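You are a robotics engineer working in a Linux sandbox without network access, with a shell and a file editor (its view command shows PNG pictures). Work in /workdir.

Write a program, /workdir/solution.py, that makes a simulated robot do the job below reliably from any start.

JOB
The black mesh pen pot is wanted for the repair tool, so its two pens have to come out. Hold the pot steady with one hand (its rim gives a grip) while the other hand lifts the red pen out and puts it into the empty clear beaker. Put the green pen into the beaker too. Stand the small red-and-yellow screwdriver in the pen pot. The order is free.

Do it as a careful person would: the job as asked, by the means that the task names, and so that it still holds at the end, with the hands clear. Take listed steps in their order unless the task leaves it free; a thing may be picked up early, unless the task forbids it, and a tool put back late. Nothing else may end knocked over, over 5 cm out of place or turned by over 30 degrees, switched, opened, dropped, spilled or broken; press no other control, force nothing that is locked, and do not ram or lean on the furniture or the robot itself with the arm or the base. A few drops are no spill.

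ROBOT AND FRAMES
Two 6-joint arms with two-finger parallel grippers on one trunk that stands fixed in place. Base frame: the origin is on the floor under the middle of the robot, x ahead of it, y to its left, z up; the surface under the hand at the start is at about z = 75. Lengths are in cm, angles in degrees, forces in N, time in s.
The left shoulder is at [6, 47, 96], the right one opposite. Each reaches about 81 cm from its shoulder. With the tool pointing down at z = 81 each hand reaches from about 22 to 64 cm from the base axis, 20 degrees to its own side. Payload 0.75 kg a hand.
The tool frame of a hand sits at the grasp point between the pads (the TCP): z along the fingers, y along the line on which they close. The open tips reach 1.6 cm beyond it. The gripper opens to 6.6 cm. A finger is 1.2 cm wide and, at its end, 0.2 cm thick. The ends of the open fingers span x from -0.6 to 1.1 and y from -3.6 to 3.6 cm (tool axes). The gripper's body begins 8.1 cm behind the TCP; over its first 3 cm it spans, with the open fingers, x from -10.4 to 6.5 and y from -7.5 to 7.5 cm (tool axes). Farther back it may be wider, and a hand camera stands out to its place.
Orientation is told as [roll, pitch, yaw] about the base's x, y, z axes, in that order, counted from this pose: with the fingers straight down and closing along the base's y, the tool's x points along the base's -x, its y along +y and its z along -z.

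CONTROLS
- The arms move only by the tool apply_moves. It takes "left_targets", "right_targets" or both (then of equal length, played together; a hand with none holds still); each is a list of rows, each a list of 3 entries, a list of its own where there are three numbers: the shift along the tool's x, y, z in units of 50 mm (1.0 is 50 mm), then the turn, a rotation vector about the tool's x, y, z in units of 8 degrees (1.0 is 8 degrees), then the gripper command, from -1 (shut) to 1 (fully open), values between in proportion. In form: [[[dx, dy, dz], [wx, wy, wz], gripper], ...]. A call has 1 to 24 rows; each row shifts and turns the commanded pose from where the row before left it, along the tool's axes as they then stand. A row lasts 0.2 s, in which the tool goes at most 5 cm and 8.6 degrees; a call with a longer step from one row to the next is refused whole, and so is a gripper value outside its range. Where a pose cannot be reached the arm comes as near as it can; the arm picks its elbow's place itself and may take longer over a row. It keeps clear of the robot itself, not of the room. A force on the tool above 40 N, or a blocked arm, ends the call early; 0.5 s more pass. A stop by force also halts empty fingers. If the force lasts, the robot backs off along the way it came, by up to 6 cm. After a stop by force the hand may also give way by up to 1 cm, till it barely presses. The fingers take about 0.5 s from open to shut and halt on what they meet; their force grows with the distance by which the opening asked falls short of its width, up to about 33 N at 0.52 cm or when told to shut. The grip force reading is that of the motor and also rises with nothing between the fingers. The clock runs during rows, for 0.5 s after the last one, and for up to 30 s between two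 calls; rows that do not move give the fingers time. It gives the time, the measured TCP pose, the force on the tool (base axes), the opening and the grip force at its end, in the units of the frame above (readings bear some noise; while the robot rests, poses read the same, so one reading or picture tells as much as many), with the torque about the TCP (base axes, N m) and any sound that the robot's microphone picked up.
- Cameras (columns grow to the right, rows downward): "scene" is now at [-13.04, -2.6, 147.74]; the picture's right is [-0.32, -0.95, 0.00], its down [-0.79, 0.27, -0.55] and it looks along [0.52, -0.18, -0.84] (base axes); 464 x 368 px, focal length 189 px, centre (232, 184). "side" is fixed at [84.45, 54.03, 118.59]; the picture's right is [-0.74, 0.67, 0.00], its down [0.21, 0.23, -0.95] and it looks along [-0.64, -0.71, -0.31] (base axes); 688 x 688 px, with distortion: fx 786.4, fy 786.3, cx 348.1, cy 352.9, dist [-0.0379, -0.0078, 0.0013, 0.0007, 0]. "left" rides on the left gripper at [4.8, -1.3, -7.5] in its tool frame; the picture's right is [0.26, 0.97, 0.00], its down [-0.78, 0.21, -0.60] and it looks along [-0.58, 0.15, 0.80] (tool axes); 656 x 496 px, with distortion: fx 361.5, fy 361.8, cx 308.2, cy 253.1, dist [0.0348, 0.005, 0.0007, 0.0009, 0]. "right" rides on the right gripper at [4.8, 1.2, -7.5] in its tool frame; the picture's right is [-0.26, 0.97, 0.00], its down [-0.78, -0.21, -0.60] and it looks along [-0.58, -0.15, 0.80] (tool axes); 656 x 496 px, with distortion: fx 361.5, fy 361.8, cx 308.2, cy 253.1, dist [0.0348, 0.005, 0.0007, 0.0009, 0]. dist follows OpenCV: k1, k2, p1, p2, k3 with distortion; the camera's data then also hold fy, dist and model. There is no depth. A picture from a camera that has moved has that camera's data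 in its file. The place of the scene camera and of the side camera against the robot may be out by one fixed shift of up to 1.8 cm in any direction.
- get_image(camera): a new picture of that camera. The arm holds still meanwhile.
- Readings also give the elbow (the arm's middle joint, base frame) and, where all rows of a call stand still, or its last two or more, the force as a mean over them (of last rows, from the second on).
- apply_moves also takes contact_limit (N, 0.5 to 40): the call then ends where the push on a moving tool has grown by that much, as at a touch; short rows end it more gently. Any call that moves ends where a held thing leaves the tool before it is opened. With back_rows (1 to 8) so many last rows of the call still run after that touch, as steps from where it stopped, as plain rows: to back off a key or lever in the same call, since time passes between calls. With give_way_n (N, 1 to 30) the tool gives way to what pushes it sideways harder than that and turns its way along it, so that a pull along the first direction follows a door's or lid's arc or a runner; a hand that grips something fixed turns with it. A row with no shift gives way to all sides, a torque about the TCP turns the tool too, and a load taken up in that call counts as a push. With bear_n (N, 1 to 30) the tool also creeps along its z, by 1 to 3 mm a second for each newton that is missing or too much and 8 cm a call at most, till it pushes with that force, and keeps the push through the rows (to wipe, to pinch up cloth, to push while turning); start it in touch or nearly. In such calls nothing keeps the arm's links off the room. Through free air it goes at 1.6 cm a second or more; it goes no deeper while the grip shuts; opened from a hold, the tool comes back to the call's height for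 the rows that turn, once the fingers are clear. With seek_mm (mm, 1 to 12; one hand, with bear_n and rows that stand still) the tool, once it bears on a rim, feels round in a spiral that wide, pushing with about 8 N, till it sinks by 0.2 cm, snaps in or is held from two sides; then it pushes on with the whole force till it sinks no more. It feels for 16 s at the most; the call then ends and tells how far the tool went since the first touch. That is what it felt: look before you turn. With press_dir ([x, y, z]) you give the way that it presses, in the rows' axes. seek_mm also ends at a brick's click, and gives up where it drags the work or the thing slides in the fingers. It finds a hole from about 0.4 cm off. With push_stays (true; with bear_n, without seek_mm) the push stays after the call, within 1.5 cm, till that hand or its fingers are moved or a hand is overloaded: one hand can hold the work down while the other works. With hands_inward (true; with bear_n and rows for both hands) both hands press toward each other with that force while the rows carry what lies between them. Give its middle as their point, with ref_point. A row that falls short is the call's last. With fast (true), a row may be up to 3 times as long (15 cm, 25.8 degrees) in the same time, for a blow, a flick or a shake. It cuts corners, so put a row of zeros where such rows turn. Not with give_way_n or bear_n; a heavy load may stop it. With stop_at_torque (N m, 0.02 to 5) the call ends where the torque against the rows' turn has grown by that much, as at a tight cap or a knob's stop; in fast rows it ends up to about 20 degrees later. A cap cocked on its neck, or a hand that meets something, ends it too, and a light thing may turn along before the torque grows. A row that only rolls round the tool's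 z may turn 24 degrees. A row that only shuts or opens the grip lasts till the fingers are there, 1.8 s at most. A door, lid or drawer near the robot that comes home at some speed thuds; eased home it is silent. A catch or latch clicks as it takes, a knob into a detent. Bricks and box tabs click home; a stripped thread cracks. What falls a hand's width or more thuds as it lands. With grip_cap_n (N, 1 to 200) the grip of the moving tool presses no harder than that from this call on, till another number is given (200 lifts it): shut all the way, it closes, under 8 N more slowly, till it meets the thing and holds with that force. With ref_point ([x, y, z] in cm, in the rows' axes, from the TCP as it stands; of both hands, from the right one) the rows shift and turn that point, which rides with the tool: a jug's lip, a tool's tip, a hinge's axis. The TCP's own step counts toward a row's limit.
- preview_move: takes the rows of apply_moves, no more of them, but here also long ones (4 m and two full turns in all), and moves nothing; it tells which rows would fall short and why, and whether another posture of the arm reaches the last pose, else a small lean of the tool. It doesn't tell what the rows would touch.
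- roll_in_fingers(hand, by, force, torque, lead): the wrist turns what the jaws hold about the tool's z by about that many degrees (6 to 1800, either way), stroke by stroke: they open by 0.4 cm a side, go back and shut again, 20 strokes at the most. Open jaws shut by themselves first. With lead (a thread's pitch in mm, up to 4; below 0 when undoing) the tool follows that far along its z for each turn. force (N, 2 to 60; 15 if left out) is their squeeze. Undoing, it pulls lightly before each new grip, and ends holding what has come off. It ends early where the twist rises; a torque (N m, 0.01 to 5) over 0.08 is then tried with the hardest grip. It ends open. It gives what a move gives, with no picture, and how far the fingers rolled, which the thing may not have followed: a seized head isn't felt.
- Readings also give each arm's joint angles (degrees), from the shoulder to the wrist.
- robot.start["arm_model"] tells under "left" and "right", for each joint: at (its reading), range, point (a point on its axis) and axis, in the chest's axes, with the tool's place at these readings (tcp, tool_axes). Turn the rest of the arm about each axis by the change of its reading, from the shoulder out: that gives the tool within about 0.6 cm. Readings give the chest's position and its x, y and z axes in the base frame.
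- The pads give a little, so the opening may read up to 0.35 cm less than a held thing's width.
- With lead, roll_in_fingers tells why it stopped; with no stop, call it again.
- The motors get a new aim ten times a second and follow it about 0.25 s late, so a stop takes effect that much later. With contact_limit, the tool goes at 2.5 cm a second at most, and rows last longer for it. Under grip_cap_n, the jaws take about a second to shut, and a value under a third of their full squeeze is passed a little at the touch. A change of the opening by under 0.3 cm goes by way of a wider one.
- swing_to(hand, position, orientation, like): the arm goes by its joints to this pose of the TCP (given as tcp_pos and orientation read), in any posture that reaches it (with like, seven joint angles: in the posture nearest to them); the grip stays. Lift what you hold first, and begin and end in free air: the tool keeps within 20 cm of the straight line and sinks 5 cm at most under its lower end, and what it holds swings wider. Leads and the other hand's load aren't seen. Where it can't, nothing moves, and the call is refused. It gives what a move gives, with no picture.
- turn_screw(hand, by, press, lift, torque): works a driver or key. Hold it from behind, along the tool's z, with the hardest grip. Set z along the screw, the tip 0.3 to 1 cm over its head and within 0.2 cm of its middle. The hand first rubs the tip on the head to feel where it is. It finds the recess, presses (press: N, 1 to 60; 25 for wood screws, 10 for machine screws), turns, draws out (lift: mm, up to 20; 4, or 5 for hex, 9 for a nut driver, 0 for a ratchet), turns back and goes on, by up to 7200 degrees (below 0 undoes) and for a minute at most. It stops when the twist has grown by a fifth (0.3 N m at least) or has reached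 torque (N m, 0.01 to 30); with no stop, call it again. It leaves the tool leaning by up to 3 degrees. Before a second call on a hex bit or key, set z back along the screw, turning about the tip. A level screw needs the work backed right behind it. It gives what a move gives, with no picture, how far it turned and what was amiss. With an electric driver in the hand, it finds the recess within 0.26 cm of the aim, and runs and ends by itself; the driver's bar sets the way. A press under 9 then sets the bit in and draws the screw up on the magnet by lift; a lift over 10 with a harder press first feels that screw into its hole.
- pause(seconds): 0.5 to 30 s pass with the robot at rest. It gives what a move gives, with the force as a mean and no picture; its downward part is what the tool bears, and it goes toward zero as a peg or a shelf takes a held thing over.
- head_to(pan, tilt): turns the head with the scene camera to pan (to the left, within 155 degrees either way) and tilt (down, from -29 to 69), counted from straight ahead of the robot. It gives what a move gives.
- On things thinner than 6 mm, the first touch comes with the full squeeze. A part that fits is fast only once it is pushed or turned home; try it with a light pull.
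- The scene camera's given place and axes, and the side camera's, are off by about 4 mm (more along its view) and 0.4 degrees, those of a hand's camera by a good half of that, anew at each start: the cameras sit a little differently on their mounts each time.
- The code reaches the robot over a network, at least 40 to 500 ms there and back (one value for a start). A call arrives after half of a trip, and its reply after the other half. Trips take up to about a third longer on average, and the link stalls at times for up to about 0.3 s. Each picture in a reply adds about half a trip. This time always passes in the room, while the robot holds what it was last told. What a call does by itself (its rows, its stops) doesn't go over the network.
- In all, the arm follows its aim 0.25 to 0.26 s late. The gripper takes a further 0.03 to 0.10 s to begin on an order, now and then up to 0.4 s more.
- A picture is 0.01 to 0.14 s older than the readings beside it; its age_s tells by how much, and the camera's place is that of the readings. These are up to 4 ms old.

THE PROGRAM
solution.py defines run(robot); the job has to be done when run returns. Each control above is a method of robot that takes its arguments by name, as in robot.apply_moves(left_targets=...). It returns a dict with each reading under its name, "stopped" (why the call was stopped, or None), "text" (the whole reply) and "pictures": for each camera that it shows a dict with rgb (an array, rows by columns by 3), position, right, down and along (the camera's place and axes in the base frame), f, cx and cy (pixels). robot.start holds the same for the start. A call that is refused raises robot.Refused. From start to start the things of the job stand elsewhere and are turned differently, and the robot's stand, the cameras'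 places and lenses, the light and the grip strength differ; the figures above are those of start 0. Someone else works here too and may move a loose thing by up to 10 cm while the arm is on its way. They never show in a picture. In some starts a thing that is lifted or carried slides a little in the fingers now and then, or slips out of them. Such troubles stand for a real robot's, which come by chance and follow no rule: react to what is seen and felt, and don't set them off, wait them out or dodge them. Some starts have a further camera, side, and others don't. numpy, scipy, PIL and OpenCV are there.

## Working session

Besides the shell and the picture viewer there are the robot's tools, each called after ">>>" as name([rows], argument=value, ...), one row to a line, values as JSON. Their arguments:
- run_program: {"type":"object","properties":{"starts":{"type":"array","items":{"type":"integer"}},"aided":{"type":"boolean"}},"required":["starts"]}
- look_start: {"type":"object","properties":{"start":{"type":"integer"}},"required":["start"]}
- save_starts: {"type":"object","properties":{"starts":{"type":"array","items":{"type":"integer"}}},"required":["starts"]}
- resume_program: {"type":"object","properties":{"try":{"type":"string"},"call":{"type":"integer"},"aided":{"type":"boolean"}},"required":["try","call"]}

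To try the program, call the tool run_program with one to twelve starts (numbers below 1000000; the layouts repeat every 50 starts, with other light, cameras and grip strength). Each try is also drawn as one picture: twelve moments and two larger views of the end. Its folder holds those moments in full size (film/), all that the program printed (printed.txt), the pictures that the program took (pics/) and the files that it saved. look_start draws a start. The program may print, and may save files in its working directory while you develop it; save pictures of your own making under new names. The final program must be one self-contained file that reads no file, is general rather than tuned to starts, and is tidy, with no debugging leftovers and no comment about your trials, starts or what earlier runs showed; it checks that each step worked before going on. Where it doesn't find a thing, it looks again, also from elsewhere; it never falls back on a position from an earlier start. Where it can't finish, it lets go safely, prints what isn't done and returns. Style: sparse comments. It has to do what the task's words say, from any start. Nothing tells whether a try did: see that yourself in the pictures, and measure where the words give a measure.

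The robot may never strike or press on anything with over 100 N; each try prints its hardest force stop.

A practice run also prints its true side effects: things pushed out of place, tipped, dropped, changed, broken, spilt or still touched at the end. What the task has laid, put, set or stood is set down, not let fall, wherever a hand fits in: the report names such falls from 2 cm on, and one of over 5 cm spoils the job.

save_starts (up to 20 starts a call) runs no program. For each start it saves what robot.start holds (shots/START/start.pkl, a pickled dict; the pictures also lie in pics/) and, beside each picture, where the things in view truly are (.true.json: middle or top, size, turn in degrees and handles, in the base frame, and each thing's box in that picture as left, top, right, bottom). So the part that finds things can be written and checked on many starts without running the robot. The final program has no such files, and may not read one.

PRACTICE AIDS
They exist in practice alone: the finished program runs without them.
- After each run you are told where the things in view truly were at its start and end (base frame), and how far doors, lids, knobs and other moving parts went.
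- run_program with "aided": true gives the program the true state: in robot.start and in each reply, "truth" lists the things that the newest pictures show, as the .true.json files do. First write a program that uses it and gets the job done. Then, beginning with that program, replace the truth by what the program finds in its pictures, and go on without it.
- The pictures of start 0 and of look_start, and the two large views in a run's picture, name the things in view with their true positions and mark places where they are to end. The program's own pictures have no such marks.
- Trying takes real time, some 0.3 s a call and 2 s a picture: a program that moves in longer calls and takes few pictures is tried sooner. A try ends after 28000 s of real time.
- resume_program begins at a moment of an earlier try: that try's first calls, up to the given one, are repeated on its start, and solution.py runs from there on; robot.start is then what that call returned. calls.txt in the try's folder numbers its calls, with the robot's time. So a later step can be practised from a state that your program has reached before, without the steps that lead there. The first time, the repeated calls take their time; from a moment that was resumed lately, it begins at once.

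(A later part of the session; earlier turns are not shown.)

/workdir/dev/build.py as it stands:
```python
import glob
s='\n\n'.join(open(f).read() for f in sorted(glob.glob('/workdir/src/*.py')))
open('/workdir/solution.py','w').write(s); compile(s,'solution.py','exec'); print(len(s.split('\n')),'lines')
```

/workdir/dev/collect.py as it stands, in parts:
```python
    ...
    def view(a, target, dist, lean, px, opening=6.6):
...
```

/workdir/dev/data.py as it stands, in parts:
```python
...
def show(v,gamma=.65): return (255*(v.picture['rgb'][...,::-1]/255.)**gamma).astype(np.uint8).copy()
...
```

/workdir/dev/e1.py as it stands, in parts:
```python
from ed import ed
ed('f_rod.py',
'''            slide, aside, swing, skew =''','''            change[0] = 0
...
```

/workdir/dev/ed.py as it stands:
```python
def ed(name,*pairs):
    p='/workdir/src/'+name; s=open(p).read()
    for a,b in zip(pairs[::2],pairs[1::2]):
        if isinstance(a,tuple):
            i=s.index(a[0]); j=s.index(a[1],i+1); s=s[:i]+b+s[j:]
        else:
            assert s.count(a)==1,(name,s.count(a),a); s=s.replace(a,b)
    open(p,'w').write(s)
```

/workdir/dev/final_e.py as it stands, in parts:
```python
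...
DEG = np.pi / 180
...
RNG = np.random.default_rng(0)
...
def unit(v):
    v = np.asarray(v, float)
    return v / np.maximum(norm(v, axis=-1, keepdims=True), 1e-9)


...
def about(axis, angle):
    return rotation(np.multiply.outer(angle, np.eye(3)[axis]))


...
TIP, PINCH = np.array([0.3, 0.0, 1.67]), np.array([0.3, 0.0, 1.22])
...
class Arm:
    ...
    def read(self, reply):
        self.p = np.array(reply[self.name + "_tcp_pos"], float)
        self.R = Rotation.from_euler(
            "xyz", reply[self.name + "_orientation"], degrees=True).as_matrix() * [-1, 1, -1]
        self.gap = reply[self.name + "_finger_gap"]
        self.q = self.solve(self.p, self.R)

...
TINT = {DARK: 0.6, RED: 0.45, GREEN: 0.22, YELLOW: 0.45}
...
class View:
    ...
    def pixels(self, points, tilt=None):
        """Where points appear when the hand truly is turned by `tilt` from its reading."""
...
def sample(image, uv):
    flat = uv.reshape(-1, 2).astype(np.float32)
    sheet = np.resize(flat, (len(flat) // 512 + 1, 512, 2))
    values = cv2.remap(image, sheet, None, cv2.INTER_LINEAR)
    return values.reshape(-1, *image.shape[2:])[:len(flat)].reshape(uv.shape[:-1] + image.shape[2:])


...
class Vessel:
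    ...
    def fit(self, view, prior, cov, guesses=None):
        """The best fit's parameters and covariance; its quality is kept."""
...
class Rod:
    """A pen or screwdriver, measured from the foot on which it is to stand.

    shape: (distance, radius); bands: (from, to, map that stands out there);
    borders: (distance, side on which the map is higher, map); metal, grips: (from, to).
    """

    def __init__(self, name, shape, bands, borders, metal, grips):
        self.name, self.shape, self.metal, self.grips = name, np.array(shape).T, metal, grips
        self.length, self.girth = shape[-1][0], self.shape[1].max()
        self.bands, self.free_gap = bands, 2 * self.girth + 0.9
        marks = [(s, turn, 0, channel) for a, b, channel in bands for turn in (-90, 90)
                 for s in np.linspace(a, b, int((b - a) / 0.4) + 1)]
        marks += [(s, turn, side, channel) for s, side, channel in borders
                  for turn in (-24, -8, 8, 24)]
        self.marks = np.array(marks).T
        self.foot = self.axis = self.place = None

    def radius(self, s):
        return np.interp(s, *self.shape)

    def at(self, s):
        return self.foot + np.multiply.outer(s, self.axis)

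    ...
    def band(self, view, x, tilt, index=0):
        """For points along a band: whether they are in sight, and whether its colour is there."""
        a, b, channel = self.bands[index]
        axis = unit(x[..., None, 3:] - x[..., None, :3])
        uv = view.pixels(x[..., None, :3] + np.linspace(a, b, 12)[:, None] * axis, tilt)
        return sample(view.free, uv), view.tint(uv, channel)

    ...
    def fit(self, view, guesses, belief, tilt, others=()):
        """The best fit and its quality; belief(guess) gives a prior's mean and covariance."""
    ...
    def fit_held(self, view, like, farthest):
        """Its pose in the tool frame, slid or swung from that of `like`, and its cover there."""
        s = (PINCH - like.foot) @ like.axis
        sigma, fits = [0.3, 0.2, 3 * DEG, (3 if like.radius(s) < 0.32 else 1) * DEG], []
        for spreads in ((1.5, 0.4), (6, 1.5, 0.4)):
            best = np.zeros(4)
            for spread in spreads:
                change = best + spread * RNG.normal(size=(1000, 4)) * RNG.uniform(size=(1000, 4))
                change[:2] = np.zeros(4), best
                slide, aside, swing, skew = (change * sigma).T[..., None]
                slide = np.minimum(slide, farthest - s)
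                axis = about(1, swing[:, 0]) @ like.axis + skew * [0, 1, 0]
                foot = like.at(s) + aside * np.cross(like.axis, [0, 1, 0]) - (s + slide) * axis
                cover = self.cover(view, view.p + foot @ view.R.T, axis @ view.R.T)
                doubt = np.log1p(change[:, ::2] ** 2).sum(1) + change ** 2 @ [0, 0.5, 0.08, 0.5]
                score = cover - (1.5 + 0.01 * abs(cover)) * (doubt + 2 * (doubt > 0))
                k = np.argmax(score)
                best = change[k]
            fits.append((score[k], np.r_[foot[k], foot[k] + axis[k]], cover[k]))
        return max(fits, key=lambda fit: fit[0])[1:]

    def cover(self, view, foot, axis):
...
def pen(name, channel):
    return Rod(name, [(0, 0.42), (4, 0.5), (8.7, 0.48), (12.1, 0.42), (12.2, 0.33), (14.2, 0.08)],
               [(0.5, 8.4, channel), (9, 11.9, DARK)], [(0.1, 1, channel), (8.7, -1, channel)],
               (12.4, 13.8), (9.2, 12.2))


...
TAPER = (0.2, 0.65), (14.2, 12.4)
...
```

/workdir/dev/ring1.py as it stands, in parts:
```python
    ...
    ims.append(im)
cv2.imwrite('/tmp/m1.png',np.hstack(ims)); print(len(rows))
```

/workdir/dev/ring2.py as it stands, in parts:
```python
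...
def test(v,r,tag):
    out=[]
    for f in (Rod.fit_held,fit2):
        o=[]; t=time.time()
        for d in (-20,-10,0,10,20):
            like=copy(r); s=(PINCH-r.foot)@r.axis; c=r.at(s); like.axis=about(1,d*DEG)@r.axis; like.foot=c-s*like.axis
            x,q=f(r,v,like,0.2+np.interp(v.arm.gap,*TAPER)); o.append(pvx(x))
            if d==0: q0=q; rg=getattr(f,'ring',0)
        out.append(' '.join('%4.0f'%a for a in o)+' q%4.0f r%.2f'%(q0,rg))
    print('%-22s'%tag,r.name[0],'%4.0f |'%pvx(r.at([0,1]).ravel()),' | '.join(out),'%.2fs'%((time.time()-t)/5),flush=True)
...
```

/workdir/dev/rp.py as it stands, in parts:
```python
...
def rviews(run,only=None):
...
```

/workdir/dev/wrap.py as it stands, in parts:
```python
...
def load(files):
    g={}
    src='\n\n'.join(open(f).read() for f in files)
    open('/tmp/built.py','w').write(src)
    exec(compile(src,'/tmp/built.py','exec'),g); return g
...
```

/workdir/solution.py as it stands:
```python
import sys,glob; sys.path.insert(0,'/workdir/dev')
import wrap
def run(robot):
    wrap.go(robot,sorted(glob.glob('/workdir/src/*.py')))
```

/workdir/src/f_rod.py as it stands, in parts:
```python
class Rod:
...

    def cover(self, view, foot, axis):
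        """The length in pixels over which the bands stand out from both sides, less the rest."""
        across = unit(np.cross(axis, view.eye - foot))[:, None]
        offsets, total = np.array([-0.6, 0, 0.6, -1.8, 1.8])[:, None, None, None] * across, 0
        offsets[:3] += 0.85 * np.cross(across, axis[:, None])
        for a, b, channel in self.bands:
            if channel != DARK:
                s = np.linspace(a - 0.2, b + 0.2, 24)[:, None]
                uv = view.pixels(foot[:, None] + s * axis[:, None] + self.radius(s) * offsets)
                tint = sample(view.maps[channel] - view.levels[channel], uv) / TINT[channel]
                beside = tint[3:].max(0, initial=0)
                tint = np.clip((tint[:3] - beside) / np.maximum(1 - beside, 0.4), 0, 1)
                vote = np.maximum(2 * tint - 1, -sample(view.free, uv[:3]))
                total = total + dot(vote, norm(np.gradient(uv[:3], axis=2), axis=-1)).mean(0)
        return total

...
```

```bash
cd /workdir/dev; python - <<'E'
from ed import ed
ed('f_rod.py','''        sigma, fits = [0.3, 0.2, 3 * DEG, (3 if like.radius(s) < 0.32 else 1) * DEG], []
        for spreads in ((1.5, 0.4), (6, 1.5, 0.4)):
            best = np.zeros(4)
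            for spread in spreads:
                change = best + spread * RNG.normal(size=(1000, 4)) * RNG.uniform(size=(1000, 4))
                change[:2] = np.zeros(4), best
                slide, aside, swing, skew = (change * sigma).T[..., None]
                slide = np.minimum(slide, farthest - s)
                axis = about(1, swing[:, 0]) @ like.axis + skew * [0, 1, 0]
                foot = like.at(s) + aside * np.cross(like.axis, [0, 1, 0]) - (s + slide) * axis
                cover = self.cover(view, view.p + foot @ view.R.T, axis @ view.R.T)
                doubt = np.log1p(change[:, ::2] ** 2).sum(1) + change ** 2 @ [0, 0.5, 0.08, 0.5]
                score = cover - (1.5 + 0.01 * abs(cover)) * (doubt + 2 * (doubt > 0))
                k = np.argmax(score)
                best = change[k]
            fits.append((score[k], np.r_[foot[k], foot[k] + axis[k]], cover[k]))
        return max(fits, key=lambda fit: fit[0])[1:]
''','''        sigma = [0.3, 0.2, 3 * DEG, (3 if like.radius(s) < 0.32 else 1) * DEG]
        leads = np.outer([0, 0, *np.linspace(-14, 14, 14)], [0, 0, 1, 0])
        size = 250, len(leads), 4
        for spread in (6, 2.5, 1.2, 0.5, 0.25):
            steps = RNG.normal(size=size) * RNG.uniform(size=size)
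            steps[0] = 0
            change = np.vstack(leads + steps * [spread, spread / 2, min(spread, 1.2), spread])
            slide, aside, swing, skew = (change * sigma).T[..., None]
            slide = np.minimum(slide, farthest - s)
            axis = about(1, swing[:, 0]) @ like.axis + skew * [0, 1, 0]
            foot = like.at(s) + aside * np.cross(like.axis, [0, 1, 0]) - (s + slide) * axis
            pose = view, view.p + foot @ view.R.T, axis @ view.R.T
            cover = self.cover(*pose)
            doubt = np.log1p(change[:, ::2] ** 2).sum(1) + change ** 2 @ [0, 0.5, 0.08, 0.5]
            score = cover - (1.5 + 0.01 * abs(cover)) * (doubt + 2 * (doubt > 0))
            if self.ring:
                score += 50 * self.ring_match(*pose)
            leads = change.reshape(size)[score.reshape(size[:2]).argmax(0), range(size[1])]
        k = np.argmax(score)
        return np.r_[foot[k], foot[k] + axis[k]], cover[k]

    def ring_match(self, view, foot, axis):
        """From 0 to 1: how clearly the colour breaks off where the ring ought to be."""
        across, channel = unit(np.cross(axis, view.eye - foot)), self.bands[0][2]
        face = 0.85 * np.cross(across, axis) + np.array([-0.5, 0, 0.5])[:, None, None] * across
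        s = self.ring + np.array([0, -0.5, 0.5])[:, None, None, None]
        uv = view.pixels(foot + s * axis + self.radius(s) * face)
        tint = sample(view.maps[channel] - view.levels[channel], uv) / TINT[channel]
        beside = tint[1:].min(0)
        dip = np.maximum(beside - tint[0], 0) / np.maximum(tint[2], 1)
        return np.mean(np.tanh(dip / 0.22) * np.clip(beside, 0, 1), axis=0)
''',
'''    borders: (distance, side on which the map is higher, map); metal, grips: (from, to).
''','''    borders: (distance, side on which the map is higher, map); metal, grips: (from, to);
    ring: the distance of a chrome ring on the first band.
''',
'metal, grips):','metal, grips, ring=None):',
'self.bands, self.free_gap = bands, 2','self.bands, self.ring, self.free_gap = bands, ring, 2',
'(12.4, 13.8), (9.2, 12.2))','(12.4, 13.8), (9.2, 12.2), ring=5.3)')
E
cat > ring3.py <<'E'
from rp import *
import time
old={}; exec(open('/workdir/dev/final_e.py').read(),old)
def desc(x):
    a=unit(x[3:]-x[:3]); return np.array([(PINCH-x[:3])@a,np.arctan2(-a[0],-a[2])/DEG,np.arcsin(a[1])/DEG])
res=[]
for run in sys.argv[2:]:
    try: T=open(run+'/trace.txt').read().split('\n')
    except: continue
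    held={int(l.split()[0]) for l in T if ' held ' in l}
    for v in rviews(run,lambda r:r['arms'][r['arm']]['load']):
        r=v.arm.load; far=r.length if r.name=='screwdriver' else np.interp(v.arm.gap,*TAPER)
        if r.name!='screwdriver' and far>12.4: r.foot=r.at((PINCH-r.foot)@r.axis-far)
        xo,qo=old['Rod'].fit_held(r,v,r,far+.2); xn,qn=r.fit_held(v,r,far+.2)
        rg=r.ring_match(v,(v.p+v.R@xn[:3])[None],(v.R@unit(xn[3:]-xn[:3]))[None])[0] if r.ring else 0
        res.append(dict(run=v.run,n=v.n,name=r.name,last=v.n not in held,gap=v.arm.gap,x0=r.at([0,1]).ravel(),xo=xo,qo=qo,xn=xn,qn=qn,rg=rg,d=[desc(x) for x in(r.at([0,1]).ravel(),xo,xn)]))
pickle.dump(res,open(sys.argv[1],'wb'))
E
time (python ring3.py /tmp/a.pkl ../runs/06[4-8]_* & python ring3.py /tmp/b.pkl ../runs/07[124]_* ../runs/060_* ../runs/058_*; wait)
python - <<'E'
import pickle,numpy as np
np.set_printoptions(precision=1,suppress=True)
R=pickle.load(open('/tmp/a.pkl','rb'))+pickle.load(open('/tmp/b.pkl','rb')); print(len(R),sum(r['last'] for r in R))
for r in R:
    a=r['xo'] if r['qo']>15 else r['x0']; b=r['xn'] if r['qn']>15 else r['x0']
    if (not r['last'] and np.linalg.norm(a[:3]-b[:3])>1.0) or (r['last'] and np.linalg.norm(r['x0'][:3]-b[:3])>1.3):
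        print(r['run'][:4]+r['run'][9:],r['n'],r['name'][0],'L' if r['last'] else ' ','g%.2f'%r['gap'],*r['d'],'q %.0f %.0f r%.2f'%(r['qo'],r['qn'],r['rg']))
E
```

```text
803 192
065_7 53 r   g0.78 [12.2 23.2 -2.5] [12.2 21.4  2.9] [12.3 15.3  3.7] q 77 92 r0.83
066_368 53 r L g0.04 [14.2 22.7 -2.3] [14.1 19.8  3.3] [14.2 18.4  2.9] q 61 59 r0.82
066_384 141 r   g0.84 [ 9.3 82.4 -0. ] [ 9.5 83.   0.1] [ 9.4 69.  -1.2] q 180 177 r0.65
066_384 143 r L g0.84 [ 9.6 83.   0.1] [ 9.6 83.   0.1] [ 9.4 67.4 -1.4] q 179 178 r0.64
067_7 209 r   g0.84 [ 9.7 66.3  0. ] [ 9.7 70.4 -0.1] [ 9.6 61.6  1.3] q 168 169 r0.99
067_7 444 s L g0.00 [  9.1 104.3   0. ] [  5.5 102.7   0.3] [  5.5 105.4   1.2] q 16 21 r0.00
068_358 51 r   g0.78 [12.1 13.5 -3.1] [11.8 13.9 -2.1] [11.8 19.2 -3.2] q 96 85 r0.66
068_358 52 r   g0.78 [12.1 13.5 -3.1] [11.8 14.4 -2.2] [11.4 20.4 -3.8] q 96 88 r0.62
068_359 95 r   g0.78 [12.4 13.4 -1.3] [12.5  4.4 -0.6] [12.6 11.3 -0. ] q 18 -12 r0.61
068_359 100 r   g0.78 [13.1 12.9 -0.6] [12.6  5.6 -0.6] [12.6 12.9 -0.1] q 36 22 r0.97
068_365 49 r L g0.47 [13.1 70.1 -2.6] [11.4 68.1 -2. ] [11.5 56.8 -2.6] q 30 41 r0.00
068_366 60 r L g0.00 [14.2 -2.3 -2.5] [ 14.3 -10.5  -5.3] [ 14.1 -11.4  -5.9] q 26 24 r0.31
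072_437 59 r   g0.78 [11.7 26.5 -2.5] [11.7 26.4 -3.1] [12.2 21.8 -2. ] q 93 93 r0.98
074_411 53 g   g0.78 [12.1 28.1  4.2] [11.8 31.9  1.4] [12.2 28.   0.9] q 104 102 r0.95
074_411 57 g   g0.78 [11.8 33.3  0.8] [11.8 33.3  0.8] [12.2 27.4  0.9] q 103 104 r1.00
real	2m15.863s
user	4m13.024s
sys	0m14.359s
```

```bash
cd /workdir/dev; cat > ring4.py <<'E'
from rp import *
R=pickle.load(open('/tmp/a.pkl','rb'))+pickle.load(open('/tmp/b.pkl','rb')); ims=[]
for a in sys.argv[1:]:
    k,s,n=a.split(':'); run=f'{k}_start{s}'; rec=[r for r in R if r['run']==run and r['n']==int(n)][0]
    v=next(rviews(run,lambda r:r['n']==int(n))); r=v.arm.load; im=show(v)
    for x,col,side in ((rec['xo'],(255,255,0),-1),(rec['xn'],(0,255,255),1)):
        r.put(x,None); F,A=v.p+v.R@r.foot,v.R@r.axis; ac=unit(np.cross(A,v.eye-F)); fr=np.cross(ac,A)
        for s in (0,5.3,8.7,12.15,14.2):
            u=v.pixels(F+s*A+r.radius(s)*0.85*fr); cv2.line(im,(int(u[0]+side*18),int(u[1])),(int(u[0]+side*45),int(u[1])),col,1)
    c=cv2.resize(im[0:330,230:420],None,fx=1.6,fy=1.6,interpolation=cv2.INTER_CUBIC); cv2.putText(c,a,(2,520),0,.5,(0,255,255)); ims.append(c)
cv2.imwrite('/tmp/m1.png',np.hstack(ims))
E
python ring4.py 065:7:53 066:384:141 067:7:209 068:358:52 068:359:100 072:437:59
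```

```text
(no output)
```

View /tmp/m1.png

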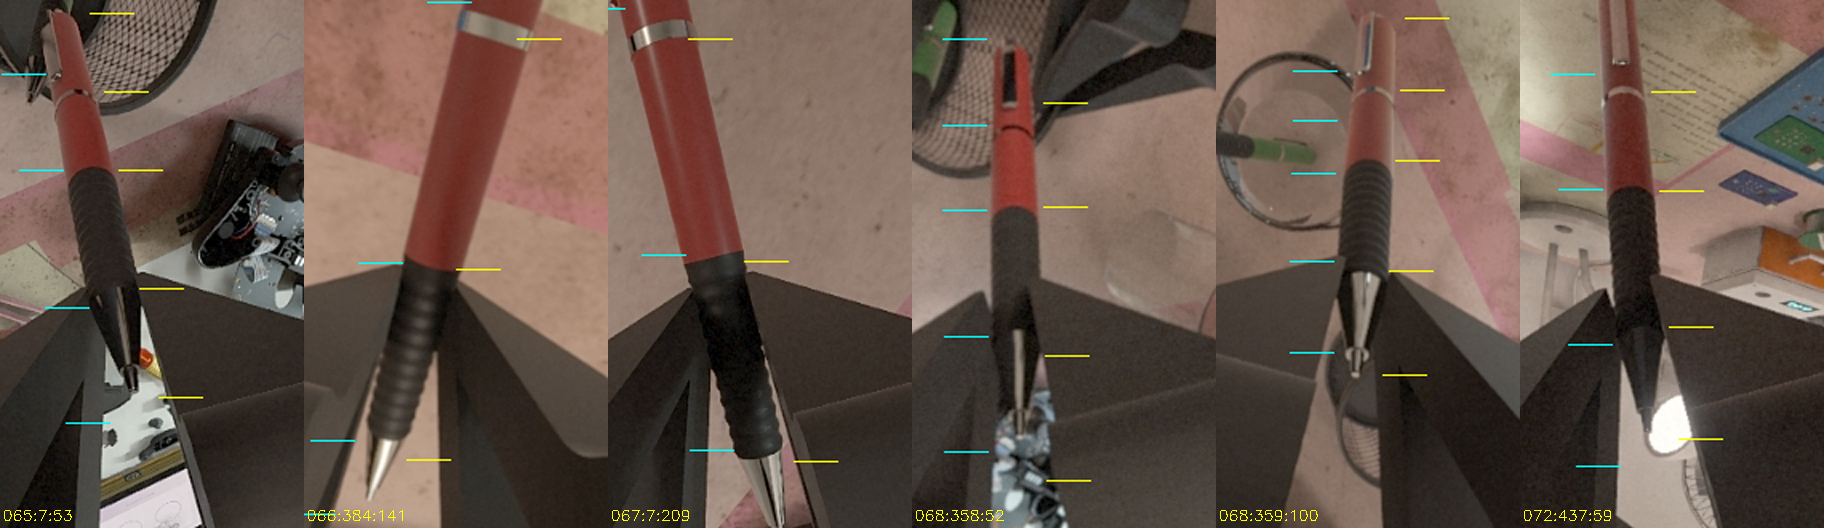

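```bash
cd /workdir/dev; python - <<'E'
from ed import ed
src=open('../src/f_rod.py').read(); a=src.index('    def ring_match'); b=src.index('    def cover(')
ed('f_rod.py',src[a:b],'''    def ring_match(self, view, foot, axis):
        """From 0 to 1: how clearly a pale or dark line crosses the band at the ring."""
        across, channel = unit(np.cross(axis, view.eye - foot)), self.bands[0][2]
        turn = np.array([-40, 0, 40])[:, None, None] * DEG
        face = np.cos(turn) * np.cross(across, axis) + np.sin(turn) * across
        s = self.ring + np.array([0, -0.5, 0.5])[:, None, None, None]
        uv = view.pixels(foot + s * axis + self.radius(s) * face)
        tint = sample(view.maps[channel] - view.levels[channel], uv) / TINT[channel]
        dark, beside = sample(view.maps[DARK], uv), tint[1:].min(0)
        line = (np.maximum(beside - tint[0], 0) / np.maximum(tint[2], 1)
                + 0.4 * np.maximum(dark[0] - dark[1:].max(0), 0))
        match = np.tanh(line / 0.22) * np.clip(beside, 0, 1)
        return (match.mean(0) + match.min(0)) / 2

''','''                score += 50 * self.ring_match(*pose)
''','''                # The ring's place tells the swing of a rod that is seen foreshortened.
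                score += 60 * like.axis[2] ** 2 * self.ring_match(*pose)
''')
E
cat > ring5.py <<'E'
import pickle,numpy as np
np.set_printoptions(precision=1,suppress=True)
R=pickle.load(open('/tmp/a.pkl','rb'))+pickle.load(open('/tmp/b.pkl','rb')); print(len(R),sum(r['last'] for r in R))
for r in R:
    a=r['xo'] if r['qo']>15 else r['x0']; b=r['xn'] if r['qn']>15 else r['x0']
    if (not r['last'] and np.linalg.norm(a[:3]-b[:3])>1.0) or (r['last'] and np.linalg.norm(r['x0'][:3]-b[:3])>1.3):
        print(r['run'][:4]+r['run'][9:],r['n'],r['name'][0],'L' if r['last'] else ' ','g%.2f'%r['gap'],*r['d'],'q %.0f %.0f r%.2f'%(r['qo'],r['qn'],r['rg']))
for n in 'red pen','green pen':
    print(n,np.percentile([100*r['rg'] for r in R if r['name']==n and r['qn']>30 and 5<r['d'][2][1]<45],[2,5,10,25,50,75]))
print('low cover, strong ring',[(r['run'],r['n'],int(r['qn']),round(float(r['rg']),2)) for r in R if r['qn']<=15 and r['rg']>.2])
E
(python ring3.py /tmp/a.pkl ../runs/06[4-8]_* & python ring3.py /tmp/b.pkl ../runs/07[124]_* ../runs/060_* ../runs/058_*; wait); python ring5.py
sed -i 's/for f in (Rod.fit_held,fit2):/for f in (Rod.fit_held,):/' ring2.py; python ring2.py 40 411;  (python ring2.py 40 ../runs/071_* > /tmp/a.txt &  python ring2.py 40 ../runs/072_* > /tmp/b.txt; wait); cat /tmp/a.txt /tmp/b.txt | awk '{d=$10-$6; if (d>3 || d<-3) print}' | cut -c1-70
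```

```text
803 192
066_368 53 r L g0.04 [14.2 22.7 -2.3] [14.1 19.8  3.3] [14.3 18.5  3.2] q 61 60 r0.93
067_7 209 r   g0.84 [ 9.7 66.3  0. ] [ 9.7 70.4 -0.1] [ 9.6 62.   1.4] q 168 172 r0.97
067_7 444 s L g0.00 [  9.1 104.3   0. ] [  5.5 102.7   0.3] [  5.5 105.4   1.2] q 16 21 r0.00
068_359 100 r   g0.78 [13.1 12.9 -0.6] [12.6  5.6 -0.6] [12.6 13.2  0. ] q 36 21 r0.86
068_365 49 r L g0.47 [13.1 70.1 -2.6] [11.4 68.1 -2. ] [11.5 56.8 -2.6] q 30 41 r0.00
068_366 60 r L g0.00 [14.2 -2.3 -2.5] [ 14.3 -10.5  -5.3] [ 13.4 -10.2  -5.4] q 26 27 r0.09
072_437 57 r   g0.78 [11.8 25.3 -2.2] [11.7 25.9 -2.5] [12.  21.3 -1.8] q 98 93 r0.96
072_437 59 r   g0.78 [11.7 26.5 -2.5] [11.7 26.4 -3.1] [12.1 21.7 -2.1] q 93 93 r0.98
074_411 55 g   g0.78 [11.9 32.1  1.4] [11.9 33.3  0.8] [12.1 27.   0.5] q 105 103 r0.99
074_411 57 g   g0.78 [11.8 33.3  0.8] [11.8 33.3  0.8] [12.3 27.   0.6] q 103 104 r0.98
074_411 61 g L g0.78 [11.8 33.3  0.8] [11.8 33.3  0.8] [12.  26.5 -0.2] q 102 104 r0.98
red pen [33.8 78.5 88.  92.8 96.3 97.7]
green pen [80.3 85.6 90.  95.7 98.2 99.2]
low cover, strong ring [('066_start362', 91, 11, 0.32)]
60                     g   19 |   19   18   18   19   19 q 105 r0.00 0.21s
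61                     g   19 |   17   18   19   20   19 q 105 r0.00 0.19s
64                     g   19 |   19   19   19   19   19 q 105 r0.00 0.19s
66                     g   19 |   18   18   18   19   19 q  99 r0.00 0.18s
071_start419 52        r  -16 |  -36  -16  -16  -16  -14 q  15 r0.00 0
071_start428 54        r  -82 | -103  -90  -82  -73  -80 q  32 r0.00 0
071_start428 117       r  -80 | -100  -89  -80  -70  -62 q  33 r0.00 0
071_start429 85        g   17 |  -25  -25   39   40   41 q   0 r0.00 0
071_start430 57        g   21 |  -22  -22  -21   61   65 q  -0 r0.00 0
071_start435 86        r  -47 |  -67  -57  -47  -37  -27 q   0 r0.00 0
072_start438 46        g  -80 |  -98  -88  -79  -72  -72 q  49 r0.00 0
072_start438 107       r  -53 |  -73  -63  -53  -43  -33 q   0 r0.00 0
072_start441 86        g   16 |   -4   -4   -4   38   38 q  -0 r0.00 0
```

```bash
cd /workdir; python dev/build.py; cp solution.py dev/final_f.py; diff dev/final_e.py solution.py; awk 'length>100' solution.py | wc -l; python -c "import ast;ast.parse(open('solution.py').read())"
```

```text
1661 lines
573c573,574
<     borders: (distance, side on which the map is higher, map); metal, grips: (from, to).
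---
>     borders: (distance, side on which the map is higher, map); metal, grips: (from, to);
>     ring: the distance of a chrome ring on the first band.
576c577
<     def __init__(self, name, shape, bands, borders, metal, grips):
---
>     def __init__(self, name, shape, bands, borders, metal, grips, ring=None):
579c580
<         self.bands, self.free_gap = bands, 2 * self.girth + 0.9
---
>         self.bands, self.ring, self.free_gap = bands, ring, 2 * self.girth + 0.9
715,731c716,750
<         sigma, fits = [0.3, 0.2, 3 * DEG, (3 if like.radius(s) < 0.32 else 1) * DEG], []
<         for spreads in ((1.5, 0.4), (6, 1.5, 0.4)):
<             best = np.zeros(4)
<             for spread in spreads:
<                 change = best + spread * RNG.normal(size=(1000, 4)) * RNG.uniform(size=(1000, 4))
<                 change[:2] = np.zeros(4), best
<                 slide, aside, swing, skew = (change * sigma).T[..., None]
<                 slide = np.minimum(slide, farthest - s)
<                 axis = about(1, swing[:, 0]) @ like.axis + skew * [0, 1, 0]
<                 foot = like.at(s) + aside * np.cross(like.axis, [0, 1, 0]) - (s + slide) * axis
<                 cover = self.cover(view, view.p + foot @ view.R.T, axis @ view.R.T)
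<                 doubt = np.log1p(change[:, ::2] ** 2).sum(1) + change ** 2 @ [0, 0.5, 0.08, 0.5]
<                 score = cover - (1.5 + 0.01 * abs(cover)) * (doubt + 2 * (doubt > 0))
<                 k = np.argmax(score)
<                 best = change[k]
<             fits.append((score[k], np.r_[foot[k], foot[k] + axis[k]], cover[k]))
<         return max(fits, key=lambda fit: fit[0])[1:]
---
>         sigma = [0.3, 0.2, 3 * DEG, (3 if like.radius(s) < 0.32 else 1) * DEG]
>         leads = np.outer([0, 0, *np.linspace(-14, 14, 14)], [0, 0, 1, 0])
>         size = 250, len(leads), 4
>         for spread in (6, 2.5, 1.2, 0.5, 0.25):
>             steps = RNG.normal(size=size) * RNG.uniform(size=size)
>             steps[0] = 0
>             change = np.vstack(leads + steps * [spread, spread / 2, min(spread, 1.2), spread])
>             slide, aside, swing, skew = (change * sigma).T[..., None]
>             slide = np.minimum(slide, farthest - s)
>             axis = about(1, swing[:, 0]) @ like.axis + skew * [0, 1, 0]
>             foot = like.at(s) + aside * np.cross(like.axis, [0, 1, 0]) - (s + slide) * axis
>             pose = view, view.p + foot @ view.R.T, axis @ view.R.T
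>             cover = self.cover(*pose)
>             doubt = np.log1p(change[:, ::2] ** 2).sum(1) + change ** 2 @ [0, 0.5, 0.08, 0.5]
>             score = cover - (1.5 + 0.01 * abs(cover)) * (doubt + 2 * (doubt > 0))
>             if self.ring:
>                 # The ring's place tells the swing of a rod that is seen foreshortened.
>                 score += 60 * like.axis[2] ** 2 * self.ring_match(*pose)
>             leads = change.reshape(size)[score.reshape(size[:2]).argmax(0), range(size[1])]
>         k = np.argmax(score)
>         return np.r_[foot[k], foot[k] + axis[k]], cover[k]
> 
>     def ring_match(self, view, foot, axis):
>         """From 0 to 1: how clearly a pale or dark line crosses the band at the ring."""
>         across, channel = unit(np.cross(axis, view.eye - foot)), self.bands[0][2]
>         turn = np.array([-40, 0, 40])[:, None, None] * DEG
>         face = np.cos(turn) * np.cross(across, axis) + np.sin(turn) * across
>         s = self.ring + np.array([0, -0.5, 0.5])[:, None, None, None]
>         uv = view.pixels(foot + s * axis + self.radius(s) * face)
>         tint = sample(view.maps[channel] - view.levels[channel], uv) / TINT[channel]
>         dark, beside = sample(view.maps[DARK], uv), tint[1:].min(0)
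>         line = (np.maximum(beside - tint[0], 0) / np.maximum(tint[2], 1)
>                 + 0.4 * np.maximum(dark[0] - dark[1:].max(0), 0))
>         match = np.tanh(line / 0.22) * np.clip(beside, 0, 1)
>         return (match.mean(0) + match.min(0)) / 2
788c807
<                (12.4, 13.8), (9.2, 12.2))
---
>                (12.4, 13.8), (9.2, 12.2), ring=5.3)
0
```

>>> run_program(starts=[450,451,452,453,454,455,456,457,458,459,460,461])

```text
start 450: the program ran to its end; ended at 336 s after 169 calls; force stops 0; side effects: none; picture: runs/075_start450/film.png
truly, at the start (base frame, cm): pen pot middle [23.3, -1.8, 79.9], turned 169.0 degrees; pen middle [22.7, -0.8, 81.4], turned 169.0 degrees; beaker top [33.5, 9.8, 75.4], turned 55.0 degrees; pen middle [22.4, -2.6, 81.4], turned 166.0 degrees; red screwdriver middle [53.1, -12.2, 75.7], turned -151.0 degrees; pen pot top [23.3, -1.8, 75.4], turned 169.0 degrees; lab beaker middle [33.4, 9.7, 79.7], turned 55.0 degrees; thumb stick middle [42.6, -2.0, 78.2], turned to -0.0 degrees (shut 0.0, open 20.0); pair of tweezers middle [43.2, -19.9, 75.5], turned -134.0 degrees; tweezer leg middle [42.8, -21.1, 75.5], turned to -0.0 degrees (shut 0.0, open 4.0); thumb stick middle [48.7, 1.1, 78.3], turned to -0.0 degrees (shut 0.0, open 20.0); ribbon cable middle [45.4, -4.3, 77.7], turned to 0.1 degrees (shut 0.0, open 50.0); ribbon loop middle [47.1, -5.3, 78.1], turned to -0.0 degrees (shut 0.0, open 50.0); worn battery pack middle [41.8, -4.4, 75.3], turned -34.0 degrees; flex contact pad middle [49.6, -7.6, 78.3], turned to 1.5 degrees (shut 0.0, open 50.0); opened gamepad middle [46.6, -1.6, 76.6], turned -90.0 degrees
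truly, at the end (base frame, cm): pen pot middle [22.9, -0.8, 79.9], turned 157.0 degrees; pen middle [32.5, 10.9, 81.6], turned 79.0 degrees; beaker top [33.5, 9.8, 75.4], turned 55.0 degrees; pen middle [33.9, 11.5, 82.0], turned 86.0 degrees; red screwdriver middle [23.1, -1.3, 79.8], turned 104.0 degrees; pen pot top [22.9, -0.8, 75.4], turned 157.0 degrees; cordless soldering iron middle [42.8, 41.7, 76.2], turned -90.0 degrees; soldering tray middle [46.5, 41.0, 75.7], turned -90.0 degrees; green circuit board middle [49.2, 36.0, 75.6], turned -90.0 degrees; tweezer leg middle [42.8, -21.1, 75.5], turned to -0.0 degrees (shut 0.0, open 4.0); pair of tweezers middle [43.2, -19.9, 75.5], turned -134.0 degrees; inner frame middle [49.3, -19.3, 75.7], turned -123.0 degrees; lab beaker middle [33.4, 9.7, 79.7], turned 55.0 degrees; test key middle [58.7, -47.4, 76.8], slid to -0.0 (shut 0.0, open 0.2); red circuit board middle [41.5, -57.0, 75.3], turned -90.0 degrees; blue circuit board middle [58.5, 39.0, 75.3], turned -90.0 degrees
truly, parts that move: thumb stick turns from 0 (shut) to 20 (open) degrees: -0 at the start, -0 to -0 on the way, -0 at the end; tweezer leg turns from 0 (shut) to 4 (open) degrees: -0 at the start, -0 to -0 on the way, -0 at the end; thumb stick turns from 0 (shut) to 20 (open) degrees: -0 at the start, -0 to -0 on the way, -0 at the end; ribbon cable turns from 0 (shut) to 50 (open) degrees: 0.1 at the start, 0.1 to 0.1 on the way, 0.1 at the end; ribbon loop turns from 0 (shut) to 50 (open) degrees: -0 at the start, -0 to -0 on the way, -0 at the end; flex contact pad turns from 0 (shut) to 50 (open) degrees: 1.5 at the start, 1.5 to 1.5 on the way, 1.5 at the end; flex tail turns from 0 (shut) to 50 (open) degrees: -0 at the start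, -0 to -0 on the way, -0 at the end; iron's power key slides from 0 (shut) to 2 (open) mm: -0 at the start, -0 to -0 on the way, -0 at the end
Done: both pens are in the beaker and the screwdriver stands in the pen pot.

start 451: the program ran to its end; ended at 312 s after 154 calls; force stops 0; side effects: none; picture: runs/075_start451/film.png
truly, at the start (base frame, cm): pen pot middle [29.0, 2.4, 79.9], turned 70.0 degrees; pen middle [30.1, 2.8, 81.4], turned 71.0 degrees; beaker top [33.0, 25.7, 75.4], turned 29.0 degrees; pen middle [28.3, 3.4, 81.4], turned 67.0 degrees; red screwdriver middle [53.1, -12.2, 75.7], turned -151.0 degrees; pen pot top [29.0, 2.4, 75.4], turned 70.0 degrees; lab beaker middle [32.8, 25.6, 79.7], turned 29.0 degrees; thumb stick middle [42.6, -2.0, 78.2], turned to -0.0 degrees (shut 0.0, open 20.0); ribbon cable middle [45.4, -4.3, 77.7], turned to 0.1 degrees (shut 0.0, open 50.0); thumb stick middle [48.7, 1.1, 78.3], turned to -0.0 degrees (shut 0.0, open 20.0); ribbon loop middle [47.1, -5.3, 78.1], turned to -0.0 degrees (shut 0.0, open 50.0); worn battery pack middle [41.8, -4.4, 75.3], turned -34.0 degrees; iron's power key middle [42.8, 41.6, 77.2], slid to -0.0 (shut 0.0, open 0.2); green circuit board middle [49.2, 36.0, 75.6], turned -90.0 degrees; opened gamepad middle [46.6, -1.7, 76.6], turned -90.0 degrees; flex contact pad middle [49.6, -7.7, 78.3], turned to 1.5 degrees (shut 0.0, open 50.0)
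truly, at the end (base frame, cm): pen pot middle [28.7, 2.6, 79.9], turned 74.0 degrees; pen middle [34.2, 27.2, 82.2], turned 60.0 degrees; beaker top [33.0, 25.7, 75.4], turned 29.0 degrees; pen middle [33.2, 27.3, 82.1], turned 64.0 degrees; red screwdriver middle [28.3, 3.2, 80.3], turned 117.0 degrees; pen pot top [28.7, 2.6, 75.4], turned 74.0 degrees; lab beaker middle [32.8, 25.6, 79.7], turned 29.0 degrees; iron's power key middle [42.8, 41.6, 77.2], slid to -0.0 (shut 0.0, open 0.2); cordless soldering iron middle [42.8, 41.7, 76.2], turned -90.0 degrees; soldering tray middle [46.5, 41.0, 75.7], turned -90.0 degrees; green circuit board middle [49.2, 36.0, 75.6], turned -90.0 degrees; tweezer leg middle [42.8, -21.1, 75.5], turned to -0.0 degrees (shut 0.0, open 4.0); pair of tweezers middle [43.2, -19.9, 75.5], turned -134.0 degrees; inner frame middle [49.3, -19.3, 75.7], turned -123.0 degrees; swivel cap middle [27.1, 5.6, 85.6], turned to -0.0 degrees (shut 0.0, open 360.0); red circuit board middle [41.5, -57.0, 75.3], turned -90.0 degrees
truly, parts that move: thumb stick turns from 0 (shut) to 20 (open) degrees: -0 at the start, -0 to -0 on the way, -0 at the end; ribbon cable turns from 0 (shut) to 50 (open) degrees: 0.1 at the start, 0.1 to 0.1 on the way, 0.1 at the end; thumb stick turns from 0 (shut) to 20 (open) degrees: -0 at the start, -0 to -0 on the way, -0 at the end; ribbon loop turns from 0 (shut) to 50 (open) degrees: -0 at the start, -0 to -0 on the way, -0 at the end; iron's power key slides from 0 (shut) to 2 (open) mm: -0 at the start, -0 to -0 on the way, -0 at the end; flex contact pad turns from 0 (shut) to 50 (open) degrees: 1.5 at the start, 1.5 to 1.5 on the way, 1.5 at the end; flex tail turns from 0 (shut) to 50 (open) degrees: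 -0 at the start, -0 to -0 on the way, -0 at the end; tweezer leg turns from 0 (shut) to 4 (open) degrees: -0 at the start, -0 to -0 on the way, -0 at the end
Done: both pens are in the beaker and the screwdriver stands in the pen pot.

start 452: the program ran to its end; ended at 312 s after 153 calls; force stops 0; side effects: none; picture: runs/075_start452/film.png
truly, at the start (base frame, cm): pen pot middle [26.9, -8.3, 79.9], turned 139.0 degrees; pen middle [26.9, -7.2, 81.4], turned 139.0 degrees; beaker top [31.4, 7.1, 75.4], turned -81.0 degrees; pen middle [25.7, -8.6, 81.4], turned 136.0 degrees; red screwdriver middle [58.1, -17.2, 75.7], turned -151.0 degrees; pen pot top [26.9, -8.3, 75.4], turned 139.0 degrees; lab beaker middle [31.4, 7.3, 79.7], turned -81.0 degrees; thumb stick middle [47.6, -7.0, 78.2], turned to -0.0 degrees (shut 0.0, open 20.0); pair of tweezers middle [48.2, -24.9, 75.5], turned -134.0 degrees; ribbon cable middle [50.4, -9.3, 77.7], turned to 0.1 degrees (shut 0.0, open 50.0); tweezer leg middle [47.8, -26.1, 75.5], turned to -0.0 degrees (shut 0.0, open 4.0); worn battery pack middle [46.8, -9.4, 75.3], turned -34.0 degrees; ribbon loop middle [52.1, -10.3, 78.1], turned to -0.0 degrees (shut 0.0, open 50.0); flex contact pad middle [54.6, -12.6, 78.3], turned to 1.5 degrees (shut 0.0, open 50.0); swivel cap middle [52.9, -20.1, 75.8], turned to -0.0 degrees (shut 0.0, open 360.0); thumb stick middle [53.7, -3.9, 78.3], turned to -0.0 degrees (shut 0.0, open 20.0)
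truly, at the end (base frame, cm): pen pot middle [26.5, -8.1, 79.9], turned 142.0 degrees; pen middle [29.5, 7.0, 82.2], turned -164.0 degrees; beaker top [31.4, 7.1, 75.4], turned -82.0 degrees; pen middle [31.5, 8.2, 81.4], turned 106.0 degrees; red screwdriver middle [27.0, -8.4, 79.9], turned 165.0 degrees; pen pot top [26.5, -8.1, 75.4], turned 142.0 degrees; cordless soldering iron middle [47.8, 36.7, 76.2], turned -90.0 degrees; pair of tweezers middle [48.2, -24.9, 75.5], turned -134.0 degrees; tweezer leg middle [47.8, -26.1, 75.5], turned to -0.0 degrees (shut 0.0, open 4.0); soldering tray middle [51.5, 36.0, 75.7], turned -90.0 degrees; green circuit board middle [54.2, 31.0, 75.6], turned -90.0 degrees; swivel cap middle [23.8, -7.6, 84.7], turned to 0.2 degrees (shut 0.0, open 360.0); inner frame middle [54.3, -24.3, 75.7], turned -123.0 degrees; kitchen scale tare button middle [47.4, 56.5, 76.9], slid to -0.0 (shut 0.0, open 0.2); lab beaker middle [31.4, 7.3, 79.7], turned -82.0 degrees; flex contact pad middle [54.6, -12.6, 78.3], turned to 1.5 degrees (shut 0.0, open 50.0)
truly, parts that move: thumb stick turns from 0 (shut) to 20 (open) degrees: -0 at the start, -0 to -0 on the way, -0 at the end; ribbon cable turns from 0 (shut) to 50 (open) degrees: 0.1 at the start, 0.1 to 0.1 on the way, 0.1 at the end; tweezer leg turns from 0 (shut) to 4 (open) degrees: -0 at the start, -0 to -0 on the way, -0 at the end; ribbon loop turns from 0 (shut) to 50 (open) degrees: -0 at the start, -0 to -0 on the way, -0 at the end; flex contact pad turns from 0 (shut) to 50 (open) degrees: 1.5 at the start, 1.5 to 1.5 on the way, 1.5 at the end; swivel cap turns from 0 (shut) to 360 (open) degrees: -0 at the start, -0 to 0.3 on the way, 0.2 at the end; thumb stick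 turns from 0 (shut) to 20 (open) degrees: -0 at the start, -0 to -0 on the way, -0 at the end; flex tail turns from 0 (shut) to 50 (open) degrees: -0 at the start, -0 to -0 on the way, -0 at the end
Done: both pens are in the beaker and the screwdriver stands in the pen pot.

start 453: the program ran to its end; ended at 310 s after 153 calls; force stops 0; side effects: none; picture: runs/075_start453/film.png
truly, at the start (base frame, cm): pen pot middle [25.4, -11.0, 79.9], turned 116.0 degrees; pen middle [25.8, -10.0, 81.4], turned 117.0 degrees; beaker top [34.0, 25.3, 75.4], turned 177.0 degrees; pen middle [24.2, -10.8, 81.4], turned 113.0 degrees; red screwdriver middle [53.1, -12.2, 75.7], turned -151.0 degrees; pen pot top [25.4, -11.0, 75.4], turned 116.0 degrees; lab beaker middle [34.2, 25.3, 79.7], turned 177.0 degrees; thumb stick middle [42.6, -2.0, 78.2], turned to -0.0 degrees (shut 0.0, open 20.0); pair of tweezers middle [43.2, -19.9, 75.5], turned -134.0 degrees; thumb stick middle [48.7, 1.1, 78.3], turned to -0.0 degrees (shut 0.0, open 20.0); tweezer leg middle [42.8, -21.1, 75.5], turned to -0.0 degrees (shut 0.0, open 4.0); ribbon cable middle [45.4, -4.3, 77.7], turned to 0.1 degrees (shut 0.0, open 50.0); worn battery pack middle [41.8, -4.4, 75.3], turned -34.0 degrees; opened gamepad middle [46.6, -1.7, 76.6], turned -90.0 degrees; ribbon loop middle [47.1, -5.3, 78.1], turned to -0.0 degrees (shut 0.0, open 50.0); flex contact pad middle [49.6, -7.7, 78.3], turned to 1.5 degrees (shut 0.0, open 50.0)
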